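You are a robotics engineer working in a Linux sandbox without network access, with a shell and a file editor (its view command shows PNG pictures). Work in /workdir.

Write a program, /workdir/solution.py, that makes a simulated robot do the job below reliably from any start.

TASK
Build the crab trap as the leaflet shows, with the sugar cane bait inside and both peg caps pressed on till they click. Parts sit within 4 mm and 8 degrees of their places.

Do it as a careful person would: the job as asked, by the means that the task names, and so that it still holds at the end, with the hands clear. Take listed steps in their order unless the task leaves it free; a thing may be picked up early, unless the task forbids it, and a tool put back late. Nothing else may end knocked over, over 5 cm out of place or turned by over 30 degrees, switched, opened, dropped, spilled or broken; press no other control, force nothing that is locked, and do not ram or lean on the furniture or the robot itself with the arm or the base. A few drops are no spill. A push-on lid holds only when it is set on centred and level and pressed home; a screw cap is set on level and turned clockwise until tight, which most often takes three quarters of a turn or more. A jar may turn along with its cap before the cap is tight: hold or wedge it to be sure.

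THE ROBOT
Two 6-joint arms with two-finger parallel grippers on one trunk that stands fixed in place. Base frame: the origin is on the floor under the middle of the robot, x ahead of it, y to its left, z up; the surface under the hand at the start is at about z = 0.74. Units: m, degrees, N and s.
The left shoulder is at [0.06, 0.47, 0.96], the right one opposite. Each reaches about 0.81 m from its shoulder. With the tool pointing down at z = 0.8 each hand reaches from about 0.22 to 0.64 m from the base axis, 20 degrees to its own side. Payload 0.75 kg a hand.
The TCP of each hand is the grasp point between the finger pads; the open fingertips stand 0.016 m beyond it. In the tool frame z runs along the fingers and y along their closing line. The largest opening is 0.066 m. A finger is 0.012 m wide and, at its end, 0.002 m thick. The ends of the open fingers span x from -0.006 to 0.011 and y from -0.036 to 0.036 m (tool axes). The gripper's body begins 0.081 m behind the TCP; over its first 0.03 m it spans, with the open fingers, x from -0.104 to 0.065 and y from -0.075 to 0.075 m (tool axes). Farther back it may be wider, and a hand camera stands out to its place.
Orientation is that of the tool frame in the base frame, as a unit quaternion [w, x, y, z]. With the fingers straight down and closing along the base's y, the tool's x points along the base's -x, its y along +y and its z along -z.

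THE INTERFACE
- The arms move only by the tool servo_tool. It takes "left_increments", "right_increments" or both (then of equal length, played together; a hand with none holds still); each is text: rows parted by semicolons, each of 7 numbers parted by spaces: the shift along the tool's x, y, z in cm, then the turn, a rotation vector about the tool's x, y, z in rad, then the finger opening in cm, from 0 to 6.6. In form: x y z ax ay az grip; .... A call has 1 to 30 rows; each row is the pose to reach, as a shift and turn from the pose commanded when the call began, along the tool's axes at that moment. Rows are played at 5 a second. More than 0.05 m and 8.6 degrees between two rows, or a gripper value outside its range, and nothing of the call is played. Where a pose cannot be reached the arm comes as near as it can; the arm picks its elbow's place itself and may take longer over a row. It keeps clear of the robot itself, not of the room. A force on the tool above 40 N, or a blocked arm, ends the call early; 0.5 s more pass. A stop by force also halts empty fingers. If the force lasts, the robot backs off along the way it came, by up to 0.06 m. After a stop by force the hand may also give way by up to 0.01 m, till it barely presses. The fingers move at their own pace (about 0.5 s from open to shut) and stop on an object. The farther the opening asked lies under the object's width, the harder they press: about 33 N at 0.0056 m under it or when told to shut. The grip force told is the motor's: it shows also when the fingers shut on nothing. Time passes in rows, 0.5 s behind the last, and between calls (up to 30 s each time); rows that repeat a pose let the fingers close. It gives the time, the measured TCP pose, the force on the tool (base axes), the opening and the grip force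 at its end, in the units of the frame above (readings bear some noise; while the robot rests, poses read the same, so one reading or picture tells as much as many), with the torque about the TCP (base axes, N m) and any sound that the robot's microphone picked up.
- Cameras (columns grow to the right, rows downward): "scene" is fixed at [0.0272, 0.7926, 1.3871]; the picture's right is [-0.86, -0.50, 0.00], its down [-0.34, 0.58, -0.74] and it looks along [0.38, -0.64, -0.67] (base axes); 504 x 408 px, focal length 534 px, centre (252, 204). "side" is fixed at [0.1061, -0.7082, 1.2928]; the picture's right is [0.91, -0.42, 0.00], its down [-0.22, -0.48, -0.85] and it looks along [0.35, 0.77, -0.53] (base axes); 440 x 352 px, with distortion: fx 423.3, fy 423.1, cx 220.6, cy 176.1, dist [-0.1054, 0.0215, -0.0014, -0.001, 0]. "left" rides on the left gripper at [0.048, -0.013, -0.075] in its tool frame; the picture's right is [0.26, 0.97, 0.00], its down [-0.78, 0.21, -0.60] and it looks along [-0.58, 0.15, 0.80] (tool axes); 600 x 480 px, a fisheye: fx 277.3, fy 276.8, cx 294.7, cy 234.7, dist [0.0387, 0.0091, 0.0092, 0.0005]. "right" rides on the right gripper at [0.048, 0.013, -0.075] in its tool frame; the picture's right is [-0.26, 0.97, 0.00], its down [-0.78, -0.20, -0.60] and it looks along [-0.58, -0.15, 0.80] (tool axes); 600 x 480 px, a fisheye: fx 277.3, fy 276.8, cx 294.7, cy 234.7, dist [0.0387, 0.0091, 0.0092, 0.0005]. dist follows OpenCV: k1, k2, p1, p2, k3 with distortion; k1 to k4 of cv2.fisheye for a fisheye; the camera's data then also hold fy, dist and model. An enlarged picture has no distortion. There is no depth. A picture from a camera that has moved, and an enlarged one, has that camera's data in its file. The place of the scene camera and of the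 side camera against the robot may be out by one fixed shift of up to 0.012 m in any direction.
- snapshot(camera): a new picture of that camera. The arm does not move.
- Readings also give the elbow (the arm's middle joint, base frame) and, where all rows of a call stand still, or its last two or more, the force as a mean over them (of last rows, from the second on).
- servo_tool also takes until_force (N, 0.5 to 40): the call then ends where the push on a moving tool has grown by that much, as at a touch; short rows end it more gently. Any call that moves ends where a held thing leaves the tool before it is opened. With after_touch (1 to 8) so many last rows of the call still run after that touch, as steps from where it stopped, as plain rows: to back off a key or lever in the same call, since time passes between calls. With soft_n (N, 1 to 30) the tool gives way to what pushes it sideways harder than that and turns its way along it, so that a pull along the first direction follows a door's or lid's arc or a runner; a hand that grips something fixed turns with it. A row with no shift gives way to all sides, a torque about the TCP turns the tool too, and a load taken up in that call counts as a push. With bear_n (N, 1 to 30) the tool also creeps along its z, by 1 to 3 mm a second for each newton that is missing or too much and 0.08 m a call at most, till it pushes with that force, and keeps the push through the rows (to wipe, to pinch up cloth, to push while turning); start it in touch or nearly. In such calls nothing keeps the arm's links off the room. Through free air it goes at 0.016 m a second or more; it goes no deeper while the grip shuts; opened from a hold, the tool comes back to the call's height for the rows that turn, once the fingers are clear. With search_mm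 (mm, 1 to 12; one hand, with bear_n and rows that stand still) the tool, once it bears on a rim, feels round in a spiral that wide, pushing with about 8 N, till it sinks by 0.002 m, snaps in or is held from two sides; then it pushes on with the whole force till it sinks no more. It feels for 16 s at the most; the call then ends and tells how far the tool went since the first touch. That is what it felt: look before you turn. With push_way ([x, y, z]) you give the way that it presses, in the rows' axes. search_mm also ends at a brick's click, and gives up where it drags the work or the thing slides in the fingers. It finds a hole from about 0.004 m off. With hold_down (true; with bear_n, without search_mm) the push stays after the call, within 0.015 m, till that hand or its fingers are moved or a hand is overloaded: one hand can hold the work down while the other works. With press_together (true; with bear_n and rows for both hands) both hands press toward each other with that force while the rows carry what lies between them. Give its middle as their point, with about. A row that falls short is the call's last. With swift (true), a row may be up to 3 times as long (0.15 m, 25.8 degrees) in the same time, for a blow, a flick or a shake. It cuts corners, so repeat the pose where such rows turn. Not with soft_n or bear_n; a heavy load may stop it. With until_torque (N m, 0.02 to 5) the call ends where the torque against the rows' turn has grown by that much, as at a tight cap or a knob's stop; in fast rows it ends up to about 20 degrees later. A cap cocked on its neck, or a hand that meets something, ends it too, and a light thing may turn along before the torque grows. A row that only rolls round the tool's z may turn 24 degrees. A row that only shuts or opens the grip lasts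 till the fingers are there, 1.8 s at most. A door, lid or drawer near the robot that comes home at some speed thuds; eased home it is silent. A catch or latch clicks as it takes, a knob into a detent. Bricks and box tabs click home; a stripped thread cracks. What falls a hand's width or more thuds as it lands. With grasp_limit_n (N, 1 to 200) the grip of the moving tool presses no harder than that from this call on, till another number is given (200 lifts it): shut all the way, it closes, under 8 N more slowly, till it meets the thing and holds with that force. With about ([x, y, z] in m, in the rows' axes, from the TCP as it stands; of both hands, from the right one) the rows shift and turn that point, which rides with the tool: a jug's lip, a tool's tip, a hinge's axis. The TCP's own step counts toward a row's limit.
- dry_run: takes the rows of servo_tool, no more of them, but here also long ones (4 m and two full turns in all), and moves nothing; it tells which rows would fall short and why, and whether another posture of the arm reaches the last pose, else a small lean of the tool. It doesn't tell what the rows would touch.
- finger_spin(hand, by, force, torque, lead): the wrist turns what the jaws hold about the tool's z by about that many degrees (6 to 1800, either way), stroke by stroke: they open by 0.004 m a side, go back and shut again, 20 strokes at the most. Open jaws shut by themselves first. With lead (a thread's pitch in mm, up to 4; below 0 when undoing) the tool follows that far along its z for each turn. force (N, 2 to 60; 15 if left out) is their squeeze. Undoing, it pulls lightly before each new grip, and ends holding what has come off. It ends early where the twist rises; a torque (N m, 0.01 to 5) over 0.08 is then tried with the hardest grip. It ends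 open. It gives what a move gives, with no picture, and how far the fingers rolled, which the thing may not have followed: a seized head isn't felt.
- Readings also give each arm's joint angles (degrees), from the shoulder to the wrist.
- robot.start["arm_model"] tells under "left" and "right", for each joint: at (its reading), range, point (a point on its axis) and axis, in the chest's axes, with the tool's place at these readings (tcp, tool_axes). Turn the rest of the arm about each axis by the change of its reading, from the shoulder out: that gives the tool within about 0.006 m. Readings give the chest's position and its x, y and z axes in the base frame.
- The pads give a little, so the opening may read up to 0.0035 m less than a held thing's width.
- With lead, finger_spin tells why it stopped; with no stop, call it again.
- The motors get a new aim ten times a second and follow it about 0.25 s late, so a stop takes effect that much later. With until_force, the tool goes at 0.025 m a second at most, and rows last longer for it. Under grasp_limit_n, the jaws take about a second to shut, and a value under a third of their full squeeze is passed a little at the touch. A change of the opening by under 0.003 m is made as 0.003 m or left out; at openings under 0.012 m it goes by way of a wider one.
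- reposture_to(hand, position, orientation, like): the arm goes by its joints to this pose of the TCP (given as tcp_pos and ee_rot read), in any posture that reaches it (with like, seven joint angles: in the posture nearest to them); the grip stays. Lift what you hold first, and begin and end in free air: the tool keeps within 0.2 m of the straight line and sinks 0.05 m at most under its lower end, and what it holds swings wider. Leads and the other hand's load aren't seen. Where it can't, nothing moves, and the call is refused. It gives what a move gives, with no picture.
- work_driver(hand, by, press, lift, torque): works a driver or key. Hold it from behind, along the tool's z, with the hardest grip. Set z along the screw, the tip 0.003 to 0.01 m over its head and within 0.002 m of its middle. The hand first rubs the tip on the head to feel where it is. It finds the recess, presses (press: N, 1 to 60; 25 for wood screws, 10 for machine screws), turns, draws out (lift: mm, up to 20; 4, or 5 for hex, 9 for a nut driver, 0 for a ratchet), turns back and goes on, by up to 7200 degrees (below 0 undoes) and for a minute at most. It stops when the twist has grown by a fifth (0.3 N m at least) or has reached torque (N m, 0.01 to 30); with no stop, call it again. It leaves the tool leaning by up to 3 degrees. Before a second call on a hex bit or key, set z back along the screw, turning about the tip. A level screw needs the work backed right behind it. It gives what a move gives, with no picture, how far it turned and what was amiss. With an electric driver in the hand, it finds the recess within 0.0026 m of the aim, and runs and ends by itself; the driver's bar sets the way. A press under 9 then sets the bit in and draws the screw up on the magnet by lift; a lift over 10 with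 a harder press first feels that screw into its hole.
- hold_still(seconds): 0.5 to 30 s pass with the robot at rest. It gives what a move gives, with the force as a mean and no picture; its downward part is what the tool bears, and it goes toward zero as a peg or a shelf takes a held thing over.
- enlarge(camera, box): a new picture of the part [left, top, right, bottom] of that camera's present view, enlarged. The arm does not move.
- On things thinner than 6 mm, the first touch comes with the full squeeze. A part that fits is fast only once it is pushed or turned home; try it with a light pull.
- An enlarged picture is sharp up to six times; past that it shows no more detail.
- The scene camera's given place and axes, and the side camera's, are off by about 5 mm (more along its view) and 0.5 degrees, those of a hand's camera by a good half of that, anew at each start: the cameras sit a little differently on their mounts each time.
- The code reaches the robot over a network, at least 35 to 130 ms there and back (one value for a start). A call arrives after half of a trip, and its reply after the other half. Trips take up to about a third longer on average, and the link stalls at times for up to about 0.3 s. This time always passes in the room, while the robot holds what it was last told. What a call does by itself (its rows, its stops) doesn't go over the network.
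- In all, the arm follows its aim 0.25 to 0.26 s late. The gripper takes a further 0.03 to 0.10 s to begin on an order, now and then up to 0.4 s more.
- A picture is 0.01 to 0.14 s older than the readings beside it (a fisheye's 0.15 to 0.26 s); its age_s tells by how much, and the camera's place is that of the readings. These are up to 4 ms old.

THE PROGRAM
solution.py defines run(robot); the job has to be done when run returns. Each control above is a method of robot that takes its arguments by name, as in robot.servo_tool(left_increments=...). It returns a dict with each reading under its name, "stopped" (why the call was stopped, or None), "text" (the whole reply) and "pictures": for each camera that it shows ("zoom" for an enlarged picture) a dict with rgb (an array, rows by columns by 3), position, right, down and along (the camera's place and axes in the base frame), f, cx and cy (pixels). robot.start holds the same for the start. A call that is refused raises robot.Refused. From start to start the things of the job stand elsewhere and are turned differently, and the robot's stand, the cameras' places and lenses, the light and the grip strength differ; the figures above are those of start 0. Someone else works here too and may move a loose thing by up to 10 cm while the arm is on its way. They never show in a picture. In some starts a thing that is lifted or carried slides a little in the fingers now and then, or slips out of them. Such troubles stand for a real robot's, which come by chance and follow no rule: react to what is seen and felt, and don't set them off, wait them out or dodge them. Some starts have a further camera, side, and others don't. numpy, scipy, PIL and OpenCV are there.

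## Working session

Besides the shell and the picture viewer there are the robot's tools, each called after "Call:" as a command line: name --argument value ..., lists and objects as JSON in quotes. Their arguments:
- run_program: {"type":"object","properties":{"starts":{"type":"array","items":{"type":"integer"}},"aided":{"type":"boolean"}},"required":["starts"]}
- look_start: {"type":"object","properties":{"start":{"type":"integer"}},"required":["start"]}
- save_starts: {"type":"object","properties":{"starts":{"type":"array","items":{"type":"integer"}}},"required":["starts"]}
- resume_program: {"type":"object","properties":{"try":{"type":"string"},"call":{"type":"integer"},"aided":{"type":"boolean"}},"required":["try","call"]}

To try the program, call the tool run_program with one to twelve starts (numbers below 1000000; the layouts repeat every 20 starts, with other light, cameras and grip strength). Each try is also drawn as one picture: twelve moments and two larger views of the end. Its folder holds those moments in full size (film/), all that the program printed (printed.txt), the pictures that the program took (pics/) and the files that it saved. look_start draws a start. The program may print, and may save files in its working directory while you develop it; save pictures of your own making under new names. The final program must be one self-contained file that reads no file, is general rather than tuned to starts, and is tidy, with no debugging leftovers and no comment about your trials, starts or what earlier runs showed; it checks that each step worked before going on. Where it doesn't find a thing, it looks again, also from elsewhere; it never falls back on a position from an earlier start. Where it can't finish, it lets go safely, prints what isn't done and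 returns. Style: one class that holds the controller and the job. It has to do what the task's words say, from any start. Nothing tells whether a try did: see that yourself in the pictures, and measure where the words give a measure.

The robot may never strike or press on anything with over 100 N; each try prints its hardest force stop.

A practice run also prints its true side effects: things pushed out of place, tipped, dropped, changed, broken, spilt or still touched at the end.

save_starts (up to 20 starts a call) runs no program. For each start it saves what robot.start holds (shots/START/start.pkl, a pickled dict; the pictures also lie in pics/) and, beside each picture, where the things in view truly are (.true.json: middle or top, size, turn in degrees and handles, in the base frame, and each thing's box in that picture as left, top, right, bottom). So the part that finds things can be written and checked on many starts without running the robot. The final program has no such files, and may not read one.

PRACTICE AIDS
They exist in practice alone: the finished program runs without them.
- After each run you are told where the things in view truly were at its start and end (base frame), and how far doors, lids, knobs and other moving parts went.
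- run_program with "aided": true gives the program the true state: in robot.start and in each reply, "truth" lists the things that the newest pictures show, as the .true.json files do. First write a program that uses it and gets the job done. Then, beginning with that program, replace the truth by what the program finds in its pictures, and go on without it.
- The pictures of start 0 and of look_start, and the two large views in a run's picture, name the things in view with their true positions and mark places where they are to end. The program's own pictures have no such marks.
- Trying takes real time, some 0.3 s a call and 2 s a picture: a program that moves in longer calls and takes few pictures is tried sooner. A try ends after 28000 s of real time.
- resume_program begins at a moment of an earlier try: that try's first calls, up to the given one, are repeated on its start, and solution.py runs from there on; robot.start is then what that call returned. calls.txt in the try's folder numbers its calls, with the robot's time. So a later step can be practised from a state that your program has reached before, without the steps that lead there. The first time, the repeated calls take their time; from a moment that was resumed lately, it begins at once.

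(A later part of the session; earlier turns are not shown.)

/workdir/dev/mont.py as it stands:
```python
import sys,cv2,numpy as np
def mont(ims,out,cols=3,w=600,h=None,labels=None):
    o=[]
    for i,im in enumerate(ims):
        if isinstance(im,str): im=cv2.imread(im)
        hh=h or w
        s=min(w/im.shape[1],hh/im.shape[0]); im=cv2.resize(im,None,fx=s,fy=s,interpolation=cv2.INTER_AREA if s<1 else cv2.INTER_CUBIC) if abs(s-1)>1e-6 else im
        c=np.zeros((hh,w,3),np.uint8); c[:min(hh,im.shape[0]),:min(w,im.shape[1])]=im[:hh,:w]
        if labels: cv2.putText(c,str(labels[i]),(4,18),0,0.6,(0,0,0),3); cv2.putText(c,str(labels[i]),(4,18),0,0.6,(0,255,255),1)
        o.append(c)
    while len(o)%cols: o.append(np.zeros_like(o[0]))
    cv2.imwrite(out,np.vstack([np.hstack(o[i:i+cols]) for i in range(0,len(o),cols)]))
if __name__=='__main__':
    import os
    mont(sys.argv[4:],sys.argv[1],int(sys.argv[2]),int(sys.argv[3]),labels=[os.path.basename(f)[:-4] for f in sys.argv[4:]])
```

```bash
cd /workdir; grep -v '^left_\|^right_\|^chest\|^$\|^time\|joints allow' runs/010_start0/printed.txt | cut -c1-260 | head -90; grep -v '^left_\|^right_\|^chest\|^$\|^time\|joints allow' runs/010_start10/printed.txt | cut -c1-230 | grep -v "send . 1 " | head -70
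```

```text
[0 0s] LOOK left fingers 224 0.78/1.00/1 frame 556 0.73/0.85/1 rack 337 0.75/0.63/2 tray 284 0.77/0.93/0 roof 193 0.72/0.83/0 board 75 0.73/1.00/0 board 83 0.75/1.00/0 lever 153 0.67/0.99/0 door 27 0.72/0.80/0 stick 50 0.64/0.81/0 grille 17 0.69/0.47/0 rest 68
[0 0s] LOOK right fingers 224 0.79/1.00/7 frame 289 0.68/0.72/6 rack 502 0.74/0.63/19 tray 76 0.72/0.80/2 roof 91 0.68/0.32/1 board 121 0.76/1.00/4 board 113 0.77/1.00/1 lever 32 0.71/0.92/0 door 102 0.77/0.96/1 grille 111 0.75/0.86/1 bait 30 0.77/0.57/1
[0 0s] WAY bait left 1.1068136003906228 [-0. -1.  0.  0. -1.  0.  0.  3.  0.  0. -1. 38.] [-64.   0.  15.]
[0 0s]   travel right try 0 margin 32.0 [60. 60.]
[1 4s]   send r 11  tcp [ 288.  -469.2 1080.5] lag [ 0.9  1.2 -1.8] w 66.1 g 0.2 F [4.8, 2.0, 2.8]  
[1 4s]   travel left try 0 margin 15.2 [60.   43.17]
[2 7s]   send l 10  tcp [349.6 141.6 833.4] lag [ 0.6 -2.3  4. ] w 50.2 g 0.1 F [1.8, -4.3, 0.9]  
[3 7s] LOOK left frame 485 0.73/0.99/3 tray 399 0.75/0.94/3 roof 135 0.74/0.50/10 lever 233 0.75/1.00/1 stick 52 0.76/0.83/0 bait 72 0.70/0.52/1 cap 20 0.82/0.97/1
[4 9s]   send l 7  tcp [350.8 139.9 780.4] lag [ 4.5 -1.6  6.4] w 44.1 g 0.1 F [1.0, -0.1, 2.3]  
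[5 10s]   send l 1  tcp [350.8 139.7 779.9] lag [ 5.4 -1.8  6.3] w 44.1 g 0.2 F [1.6, -1.3, 2.1]  
[6 11s]   send l 1  tcp [350.  139.7 779.6] lag [ 4.7 -1.9  6. ] w 44.1 g 0.1 F [3.2, -2.0, 2.0]  
[6 11s] err [-1.37  0.59 -1.56  0.32  0.02 -0.06]
[7 12s]   send l 2  tcp [349.8 139.8 779.5] lag [ 4.5 -1.8  5.9] w 44.1 g 0.1 F [2.7, -0.5, 1.5]  
[8 12s] LOOK left frame 257 0.74/0.94/2 tray 268 0.74/0.98/2 roof 78 0.50/0.45/1 lever 112 0.75/1.00/1 bait 89 0.74/0.60/1 cap 27 0.81/0.89/0
[9 14s]   send l 4  tcp [349.3 139.9 778.9] lag [ 4.2 -1.6  5.7] w 23.9 g 33.1 F [-0.6, 1.3, 3.6]  
[9 14s] err [-0.69  0.43 -0.93  0.2   0.11 -0.2 ]
[9 14s] in hand [ 0.71  0.27  0.91 -0.16  0.16  0.2 ]
[10 16s]   send l 8  tcp [347.9 141.2 825.7] lag [-3.1  4.3 -7.3] w 23.9 g 32.9 F [-0.6, 0.9, -5.2]  
[11 16s] LOOK left frame 263 0.67/0.97/2 rack 138 0.75/0.78/1 tray 408 0.77/0.98/3 roof 153 0.70/0.33/5 board 23 0.72/1.00/1 lever 216 0.75/1.00/1 stick 48 0.73/0.79/0 grille 26 0.63/0.34/0 bait 54 0.77/0.33/3 cap 20 0.82/0.96/0
[11 16s]    held true-est [-0.57 -0.11  1.38] tilt 0 yaw -105.0 est -104.6 [ 2.88 -0.02]
[11 16s] in hand [ 0.76  0.08  2.36  0.62  2.77 -0.1 ]
[11 16s]   travel left try 0 margin 1.9 [44.91 31.02]
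[12 19s]   send l 9  tcp [342.1 -32.7 847.3] lag [ 1.9 -0.3  2.8] w 23.9 g 32.3 F [-6.2, 11.9, 0.6]  
[13 19s] LOOK left frame 527 0.74/0.77/1 rack 169 0.71/0.94/5 tray 44 0.80/1.00/0 roof 160 0.76/0.59/5 board 28 0.72/0.41/0 lever 13 0.73/1.00/0 grille 28 0.79/0.19/0!! bait 55 0.72/0.33/0 cap 20 0.82/1.00/0
[13 19s]    held true-est [0.04 0.77 0.75] tilt 3 yaw -116.0 est -115.9 [ 0.28 -0.5 ]
[13 19s] in hand [ 0.84  0.06  2.53  0.67  2.92 -0.11] off [-1.25 -1.24 51.23  0.57  0.1   0.22]
[14 21s]   send l 7  tcp [342.6 -35.  837.3] lag [-0.7 -3.8  0.8] w 23.9 g 33.2 F [2.9, -6.3, 0.7]  
[15 21s] LOOK left frame 528 0.73/0.78/3 rack 154 0.71/0.92/4 tray 31 0.82/1.00/0 roof 140 0.78/0.62/2 board 26 0.71/0.40/0 grille 45 0.73/0.80/0 bait 55 0.73/0.40/0 cap 21 0.81/1.00/0
[15 21s]    held true-est [-0.2   1.12  1.41] tilt 3 yaw -116.0 est -116.0 [-0.31  0.51]
[15 21s] off [-0.7  -4.32 41.57 -0.58 -0.14  0.11]
[16 22s]   send l 1  tcp [342.8 -35.  836.9] lag [-2.  -3.9 -2.1] w 23.9 g 32.4 F [3.7, -6.8, 0.9]  
[16 22s] off [-0.25 -4.26 41.18 -0.58 -0.14  0.11]
[17 23s]   send l 1  tcp [342.5 -33.8 834.5] lag [-2.1 -2.7 -3. ] w 23.9 g 33.0 F [5.0, -10.0, 1.3]  
[17 23s] off [-0.13 -2.84 38.78 -0.32 -0.16  0.13]
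[18 24s]   send l 1  tcp [342.6 -33.9 834.2] lag [-1.7 -2.8 -1.6] w 23.9 g 32.7 F [3.6, -4.4, 0.5]  
[18 24s] off [-0.11 -3.04 38.38 -0.42 -0.1   0.13]
[19 24s]   send l 1  tcp [342.8 -33.9 832.2] lag [-0.6 -4.   3.8] w 23.9 g 32.8 F [2.6, -4.3, 1.8]  
[19 24s] off [ 0.09 -3.11 36.39 -0.42 -0.1   0.13]
[20 25s]   send l 1  tcp [343.  -34.1 831.3] lag [-0.6 -3.5  1.2] w 23.9 g 33.1 F [3.6, -7.6, 0.2]  
[20 25s] off [ 0.32 -3.51 35.57 -0.64 -0.24  0.13]
[21 26s]   send l 1  tcp [342.1 -32.4 827.1] lag [-0.4 -3.8  7.1] w 23.9 g 32.9 F [0.4, -2.9, 2.4]  
[21 26s] off [-0.1  -1.35 31.3  -0.26 -0.07  0.04]
[22 27s]   send l 1  tcp [342.  -32.3 826.7] lag [-0.4 -3.5  7.2] w 23.9 g 33.3 F [1.9, -2.4, 3.2]  
[22 27s] off [-0.16 -1.23 30.9  -0.26 -0.07  0.04]
[23 28s]   send l 1  tcp [342.1 -32.  824.9] lag [-0.2 -3.3  6.9] w 23.9 g 33.1 F [0.6, -1.7, 2.5]  
[23 28s] off [ 0.01 -0.87 29.11 -0.1  -0.04  0.04]
[24 32s]   send l 2 {'bear_n': 8, 'search_mm': 5, 'push_way': [np.float64(0.053159258548257246), np.float64(-0.010502661637961383), np.float64(0.9985308144114119)]} tcp [344.7 -31.8 795.7] lag [  2.3  -3.1 -22.3] w 23.9 g 33.0 F [-3.4, 6.5, 0.0] ['the left too
[24 32s] off [ 2.65 -1.69 -0.08 -0.32 -0.19  0.1 ]
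the left tool went since the first touch: [0.0016, 0.0002, -0.0199]
stopped in row 2 (left hand): it sank and bears again, or is held from two sides; the commanded pose is now the measured one
[25 33s]   send l 2  tcp [344.9 -32.  795.8] lag [-0.3  0.7 -3.4] w 23.9 g 32.6 F [2.3, -3.8, 0.9]  
[25 33s] off [ 2.74 -2.01  0.02 -0.42 -0.13  0.1 ]
[26 33s] LOOK left frame 441 0.72/0.81/2 rack 42 0.73/0.99/0 roof 97 0.80/0.77/2 grille 46 0.76/0.78/0 bait 42 0.73/0.64/8 cap 11 0.82/1.00/0
[26 33s]    held true-est [-0.01  0.21  1.46] tilt 2 yaw -116.0 est -115.1 [3.13 0.16]
[26 33s] off [ 1.19 -0.65 -0.45  0.89  2.99  0.94] in hand [ 2.94 -0.03  2.89  1.87  6.17 -0.98]
[27 34s]   send l 1  tcp [343.8 -32.3 795.7] lag [ 3.5  2.6 -7. ] w 23.9 g 33.3 F [7.6, -12.9, -0.1]  
[27 34s] off [ 2.11 -1.13 -0.6  -0.01  0.17  0.15]
[28 35s]   send l 3  tcp [342.5 -31.6 792.8] lag [ 2.2  3.2 -9.9] w 38.0 g 0.1 F [7.8, -13.0, -2.3]  
[29 38s]   send l 9  tcp [340.1 -28.2 870. ] lag [ -3.1   5.7 -15.8] w 38.0 g 0.1 F [-1.4, 1.5, -4.4]  
[30 38s] LOOK left frame 657 0.74/0.83/1 rack 183 0.73/1.00/0 tray 56 0.73/1.00/1 roof 179 0.74/0.58/3 lever 28 0.80/1.00/1 grille 83 0.69/0.76/1 bait 72 0.73/0.54/3 cap 19 0.82/0.99/0
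[30 38s] off [ 1.45 -0.38  1.54 -0.04 -0.06 -0.  ]
[30 38s] WAY board right 1.5360646211392082 [ 1.   -0.   -0.09 47.71 -0.   -1.    0.    0.   -0.09  0.   -1.   66.23] [  0.  -47.2  15. ]
[30 38s]   travel left try 0 margin 9.3 [37.1 60. ]
[31 43s]   send l 20  tcp [ 288.2  472.2 1079.1] lag [ 1.9  1.6 -3.7] w 38.0 g 0.1 F [5.1, -1.1, 3.9]  
[31 43s]   travel right try 0 margin 2.4 [60.  37.4]
[32 47s]   send r 16  tcp [ 386.2 -282.5  866.2] lag [2.  0.6 0.9] w 33.8 g 0.0 F [-2.7, -1.4, 0.7]  
[33 47s] LOOK right frame 454 0.76/0.94/5 rack 701 0.75/0.59/3 tray 111 0.73/0.98/2 roof 113 0.70/0.40/0 board 203 0.64/0.74/4 board 152 0.74/0.98/7 lever 60 0.72/0.85/0 door 102 0.79/0.89/7 stick 39 0.62/0.86/1 rest 24 0.58/0.83/0 bait 25 0.76/0.42/1
[34 49s]   send r 7  tcp [ 387.3 -282.2  814. ] lag [3.6 1.7 3.7] w 28.1 g 0.0 F [0.9, -0.3, 1.8]  
[35 50s]   send r 1  tcp [ 387.6 -281.6  815.5] lag [ 0.7  0.5 -4.5] w 28.1 g 0.0 F [7.9, 3.6, -2.7]  
[36 51s]   send r 1  tcp [ 386.7 -282.2  814. ] lag [3.8 2.6 3.6] w 28.1 g 0.2 F [0.1, 0.2, 2.3]  
[37 52s]   send r 1  tcp [ 385.1 -283.1  814.1] lag [-0.4  0.4 -2.1] w 28.1 g 0.0 F [1.0, 0.6, -1.2]  
[38 52s]   send r 1  tcp [ 385.4 -283.   814.1] lag [-2.9 -0.7 -3.5] w 28.1 g 0.1 F [-0.4, -0.3, -3.3]  
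[38 52s] err [ 1.52 -0.77  0.09 -0.34 -0.42 -0.15]
[39 53s]   send r 2  tcp [ 385.6 -282.9  814.3] lag [-2.7 -0.6 -3.3] w 28.1 g 0.1 F [-1.2, -0.2, -2.9]  
[40 53s] LOOK right frame 243 0.75/0.96/4 rack 469 0.75/0.71/3 tray 94 0.73/0.96/1 roof 109 0.69/0.26/0!! board 190 0.48/0.57/4 board 123 0.63/0.79/1 lever 57 0.70/0.32/0 stick 16 0.57/0.75/0 bait 22 0.78/0.30/0
[41 55s]   send r 4  tcp [ 386.8 -282.8  814.5] lag [-1.7 -0.3 -3.1] w 7.2 g 32.5 F [2.3, 0.4, -0.1]  
[41 55s] err [ 0.05 -0.88 -0.25 -0.29 -0.07 -0.16]
[41 55s] in hand [ 1.27 -0.22  0.38  0.09  0.29  0.14]
[42 58s]   send r 8  tcp [ 387.3 -282.3  860.4] lag [-2.5 -0.3 -7.6] w 7.2 g 33.0 F [1.2, 0.9, -5.4]  
[43 58s] LOOK right frame 134 0.78/1.00/0 rack 435 0.74/0.93/2 roof 107 0.70/0.36/1 board 168 0.66/0.63/19 board 107 0.74/1.00/12 door 132 0.77/0.85/5
[43 58s]    held true-est [0.73 2.14 5.92] tilt 0 yaw -90.0 est -89.6 [ 2.44 -2.4 ]
[43 58s] in hand [ 0.82  1.82  6.56 -2.17 -2.04 -0.58]
[43 58s]   travel right try 3 margin 0.1 [18.14 25.01]
[44 62s]   send r 19  tcp [376.3 -66.9 969.6] lag [ 3.4 -1.4  3.2] w 6.8 g 33.5 F [-0.3, -2.0, 1.5]  
[45 62s] LOOK right frame 173 0.69/0.82/1 rack 704 0.72/0.87/2 tray 108 0.73/0.88/1 roof 209 0.68/0.34/1 board 157 0.66/1.00/5 board 144 0.70/0.96/2 lever 63 0.75/1.00/0 door 141 0.73/0.53/2 grille 92 0.71/0.36/0 bait 45 0.74/0.32/0 cap 14 0.82/0.98/0
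[45 62s]    held true-est [1.01 0.85 4.26] tilt 4 yaw -162.0 est -161.2 [-0.2   0.88]
[45 62s] in hand [ 1.17  1.3   5.68 -1.67 -2.17 -0.62] off [  2.74  -2.5  141.21  -0.89   0.09  -0.16]
[46 65s]   send r 6  tcp [375.1 -67.2 952.6] lag [  2.1  -0.2 -10.1] w 6.8 g 33.2 F [8.6, 11.2, 0.2]  
[47 65s] LOOK right frame 168 0.67/0.85/1 rack 736 0.73/0.88/1 tray 101 0.77/0.88/0 roof 195 0.64/0.32/0 board 157 0.62/1.00/11 board 155 0.69/0.94/1 lever 55 0.70/1.00/0 door 131 0.74/0.52/1 grille 70 0.72/0.40/1 bait 47 0.72/0.36/0
[47 65s]    held true-est [1.13 1.63 3.49] tilt 4 yaw -162.0 est -160.9 [-0.14  0.67]
[0 0s] LOOK left fingers 224 0.80/1.00/2 frame 536 0.77/0.84/6 rack 350 0.69/0.69/4 tray 286 0.71/0.82/2 roof 265 0.67/0.45/0 board 61 0.73/1.00/0 board 85 0.61/0.91/9 lever 158 0.64/0.99/1 door 22 0.73/0.67/0 stick 47 0.56/0.78/1
[0 0s] LOOK right fingers 224 0.79/1.00/4 frame 376 0.73/0.98/3 rack 783 0.70/0.64/14 roof 48 0.77/0.51/2 board 179 0.81/1.00/7 board 190 0.41/0.52/3!! door 113 0.76/0.82/3 grille 119 0.69/0.80/0 bait 28 0.77/0.73/1
[0 0s] WAY bait left 1.7457615254824737 [ 0.97 -0.   -0.26 -0.83 -0.   -1.    0.    0.   -0.26  0.   -0.97 38.5 ] [-64.   0.  15.]
[0 0s]   travel right try 0 margin 32.0 [60. 60.]
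[1 3s]   send r 7  tcp [ 287.5 -469.9 1083.9] lag [1.7 0.7 1.3] w 66.1 g 0.0 F [4.7, 0.4, 2.7]  
[1 3s]   travel left try 0 margin 2.0 [60.   29.89]
[2 6s]   send l 12  tcp [459.2  47.5 835. ] lag [-1.3 -3.5  7.6] w 50.0 g 0.1 F [0.5, -1.4, 2.4]  
[3 6s] LOOK left frame 343 0.73/0.98/1 roof 364 0.74/0.26/11!! bait 80 0.70/0.52/6
[4 9s]   send l 7  tcp [457.6  47.8 777.4] lag [ 0.2 -0.6  4.2] w 43.9 g 0.1 F [-3.3, 3.3, 2.5]  
[5 10s] err [ 1.33 -0.29  0.88  0.15 -0.48 -0.03]
[6 10s]   send l 2  tcp [457.8  47.5 777.7] lag [-1.   3.3 -0.6] w 43.9 g 0.1 F [-5.7, 7.7, 1.5]  
[7 10s] LOOK left frame 72 0.68/1.00/3 roof 256 0.74/0.26/13!! bait 95 0.67/0.72/2
[8 12s]   send l 4  tcp [458.3  47.  777.4] lag [-1.   2.8 -0.4] w 23.9 g 32.2 F [-6.1, 8.0, 1.8]  
[8 12s] err [ 0.97  0.29  1.08 -0.07 -0.33 -0.18]
[8 12s] in hand [-1.38  0.49 -0.74  0.03 -0.34  0.18]
[9 15s]   send l 8  tcp [456.8  48.6 820.1] lag [ -4.8   3.9 -16.3] w 23.9 g 31.9 F [0.0, -0.7, -6.1]  
[10 15s] LOOK left frame 362 0.74/0.97/1 roof 376 0.74/0.38/9 bait 64 0.74/0.55/2
[10 15s]    held true-est [-1.08 -1.12  1.01] tilt 1 yaw 165.0 est 165.3 [ 3.2  -0.29]
[10 15s] in hand [-0.76 -0.19 -0.04  0.75  2.23 -0.27]
[10 15s]   travel left try 0 margin -0.4 [39.02 27.62]
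[11 19s]   send l 19  tcp [301.4 -71.4 844.7] lag [2.8 3.  2.1] w 23.9 g 31.6 F [-8.0, 12.8, 1.0]  
[12 19s] LOOK left frame 631 0.75/0.83/3 rack 260 0.69/0.96/1 board 27 0.49/0.70/1 grille 92 0.64/0.77/1 bait 63 0.75/0.69/1
[12 19s]    held true-est [ 0.46 -0.46  0.29] tilt 2 yaw 54.0 est 53.6 [-0.21 -0.98]
[12 19s] in hand [-0.52 -0.18  0.33  0.66  2.81 -0.2 ] off [-0.48  1.92 50.7   0.99 -0.09  0.08]
[13 22s]   send l 6  tcp [300.7 -72.7 828.1] lag [-1.2 -2.   3.7] w 23.9 g 32.0 F [1.7, -4.0, 2.0]  
[14 22s] LOOK left frame 613 0.75/0.78/1 rack 234 0.72/1.00/1 board 23 0.55/0.76/0 grille 83 0.67/0.80/1 bait 63 0.75/0.68/0
[14 22s]    held true-est [ 1.07 -0.95  0.69] tilt 3 yaw 54.0 est 53.7 [-0.32 -0.29]
[14 22s] off [-0.86  0.14 34.29  0.32 -0.27  0.21]
[15 23s] off [-1.17  1.33 34.86  0.4   0.02  0.02]
[16 24s] off [ 0.28 -0.   34.03  0.39  0.01 -0.06]
[17 24s] off [ 1.32 -0.65 33.21  0.03 -0.08 -0.14]
[18 25s] off [ 0.78  0.09 32.53  0.18 -0.11 -0.15]
[19 26s] off [ 0.97  0.02 31.53  0.2  -0.1  -0.06]
[20 27s] off [ 0.41  0.95 29.45  0.19 -0.07  0.06]
[21 28s] off [ 0.55 -1.21 29.11 -0.32 -0.11  0.09]
[22 28s] off [ 0.21  0.22 28.43  0.03 -0.03  0.06]
[23 48s]   send l 2 {'bear_n': 8, 'search_mm': 5, 'push_way': [np.float64(0.3068286279077188), np.float64(-0.01172220353165362), np.float64(0.9516925885182826)]} tcp [299.9 -68.9 792.9] lag [  0.1   2.8 -25.7] w 23.9 g 32.2 F [3.7
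[23 48s] off [-1.26  1.37 -0.72 -3.1  -1.48 -0.88]
the left tool went since the first touch: [-0.0023, 0.0057, -0.0009]
[24 49s]   send l 2  tcp [300.  -68.8 792.8] lag [-0.4  0.9 -3.7] w 23.9 g 32.4 F [4.5, -11.7, 9.5]  
[24 49s] off [-1.18  1.47 -0.82 -3.12 -1.46 -0.83]
[25 49s] LOOK left frame 545 0.39/0.87/10!! rack 180 0.72/1.00/0 grille 90 0.66/0.70/0 bait 65 0.73/0.60/4
[25 49s]    held true-est [ 1.18 -0.48  0.61] tilt 2 yaw 52.0 est 52.8 [-2.24  0.61]
[25 49s] off [-0.63  3.36  0.38 -0.35 -2.29 -0.69] in hand [ 0.65 -0.58 -1.3   1.27  5.69 -0.39]
[26 50s] off [-1.43  3.27 -1.91  0.16  0.32 -0.47]
[27 51s]   send l 3  tcp [300.1 -62.8 780.4] lag [-3.9  8.6 -6.9] w 38.0 g 0.1 F [0.2, 0.0, 0.3] ['stops so far: 1, the hardest at 40 N', 'stopped in row 2 (left hand): the force on the tool passed its limit at 40 N (the readings 
[28 53s]   send l 9  tcp [299.4 -61.2 855.5] lag [ -2.4   3.4 -17.8] w 38.0 g 0.1 F [1.3, -0.1, -4.0] ['stops so far: 1, the hardest at 40 N'] 
[29 53s] LOOK left frame 863 0.39/0.83/12!! rack 254 0.71/1.00/1 board 31 0.55/0.39/0 grille 91 0.63/0.75/1 bait 63 0.70/0.50/5
[29 53s] off [-0.72  1.77 -0.61 -0.78 -0.44  0.  ]
[29 53s] WAY board right 1.636291553062093 [ 1. -0.  0. 47. -0. -1.  0.  0.  0.  0. -1. 66.] [  0.  -47.2  15. ]
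[29 53s]   travel left try 0 margin -0.3 [19.05 60.  ]
[30 59s]   send l 21  tcp [ 288.6  471.  1076.9] lag [ 3.1 -0.2 -5.4] w 38.0 g 0.0 F [5.3, -1.1, 2.9] ['stops so far: 1, the hardest at 40 N'] 
[30 59s]   travel right try 0 margin 13.2 [60.   41.26]
[31 63s]   send r 16  tcp [ 336.4 -381.3  869.6] lag [ 3.3 -0.2  4. ] w 34.0 g 0.0 F [2.0, 0.3, 2.7] ['stops so far: 1, the hardest at 40 N'] 
[32 63s] LOOK right frame 369 0.74/1.00/5 rack 566 0.75/0.69/38 tray 115 0.68/0.88/14 roof 146 0.72/0.29/4!! board 206 0.67/0.96/4 board 183 0.40/0.56/13!! lever 61 0.70/0.71/1 door 106 0.76/0.94/2 stick 17 0.73/0.77/0 rest 15 0.6
[33 65s]   send r 7  tcp [ 337.  -381.3  814.7] lag [3.7 2.4 3.8] w 28.1 g 0.0 F [1.1, 1.1, 3.4] ['stops so far: 1, the hardest at 40 N'] 
[33 65s] err [-1.05 -1.01 -0.73 -0.13  0.37 -0.28]
[34 66s]   send r 2  tcp [ 336.8 -381.4  814.2] lag [3.5 2.3 3.3] w 28.1 g 0.1 F [1.1, 1.2, 2.7] ['stops so far: 1, the hardest at 40 N'] 
[35 66s] LOOK right frame 187 0.74/0.72/5 rack 469 0.71/0.89/15 tray 66 0.73/0.89/5 roof 81 0.73/0.60/4 board 233 0.59/0.81/6 board 122 0.33/0.47/7!! lever 16 0.74/0.82/0 door 11 0.82/1.00/0 bait 43 0.71/0.84/1
[36 68s]   send r 4  tcp [ 336.5 -381.9  814.1] lag [3.1 2.2 3.2] w 7.0 g 31.9 F [-1.9, -0.3, 3.5] ['stops so far: 1, the hardest at 40 N'] 
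[36 68s] err [-0.54 -0.38 -0.07  0.04 -0.12 -0.19]
[36 68s] in hand [ 0.44  0.17  0.04  0.13 -0.04  0.2 ]
[37 70s]   send r 8  tcp [ 335.  -382.3  861.4] lag [-4.5 -0.8 -4.6] w 7.0 g 32.1 F [-0.8, -0.7, -5.5] ['stops so far: 1, the hardest at 40 N'] 
[38 70s] LOOK right frame 29 0.81/1.00/0 rack 413 0.77/0.99/6 tray 17 0.68/0.90/0 roof 109 0.71/0.24/4!! board 192 0.78/0.78/13 board 166 0.42/0.40/20!! lever 54 0.74/0.69/1 door 138 0.70/0.87/4
[38 70s]    held true-est [ 1.63  0.5  -3.34] tilt 1 yaw -90.0 est -90.9 [-1.82  1.98]
[38 70s] in hand [ 1.87 -1.   -2.89  1.84  2.03  0.5 ]
[38 70s]   travel right try 1 margin -0.3 [30.2  25.01]
[39 75s]   send r 17  tcp [ 406.8 -133.5  955.1] lag [ 0.9 -3.1 -2.5] w 7.0 g 32.2 F [-8.0, -7.3, -3.2] ['stops so far: 1, the hardest at 40 N'] 
[40 75s] LOOK right frame 375 0.74/1.00/6 rack 615 0.65/0.81/34 tray 174 0.66/0.89/7 roof 275 0.81/0.31/19 board 186 0.67/0.41/10 board 96 0.54/0.96/2 lever 124 0.74/0.91/1 grille 67 0.78/0.95/8 cap 10 0.81/0.90/0
[40 75s]    held true-est [ 0.48  1.63 -5.52] tilt 3 yaw -6.0 est -6.5 [-0.22  0.81]
```

```bash
cd /workdir; ls runs/010_start0/*.jpg | wc -l; python3 dev/mont.py pics/m.png 4 500 $(ls runs/010_start0/look*.jpg | tail -12)
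```

```text
15
```

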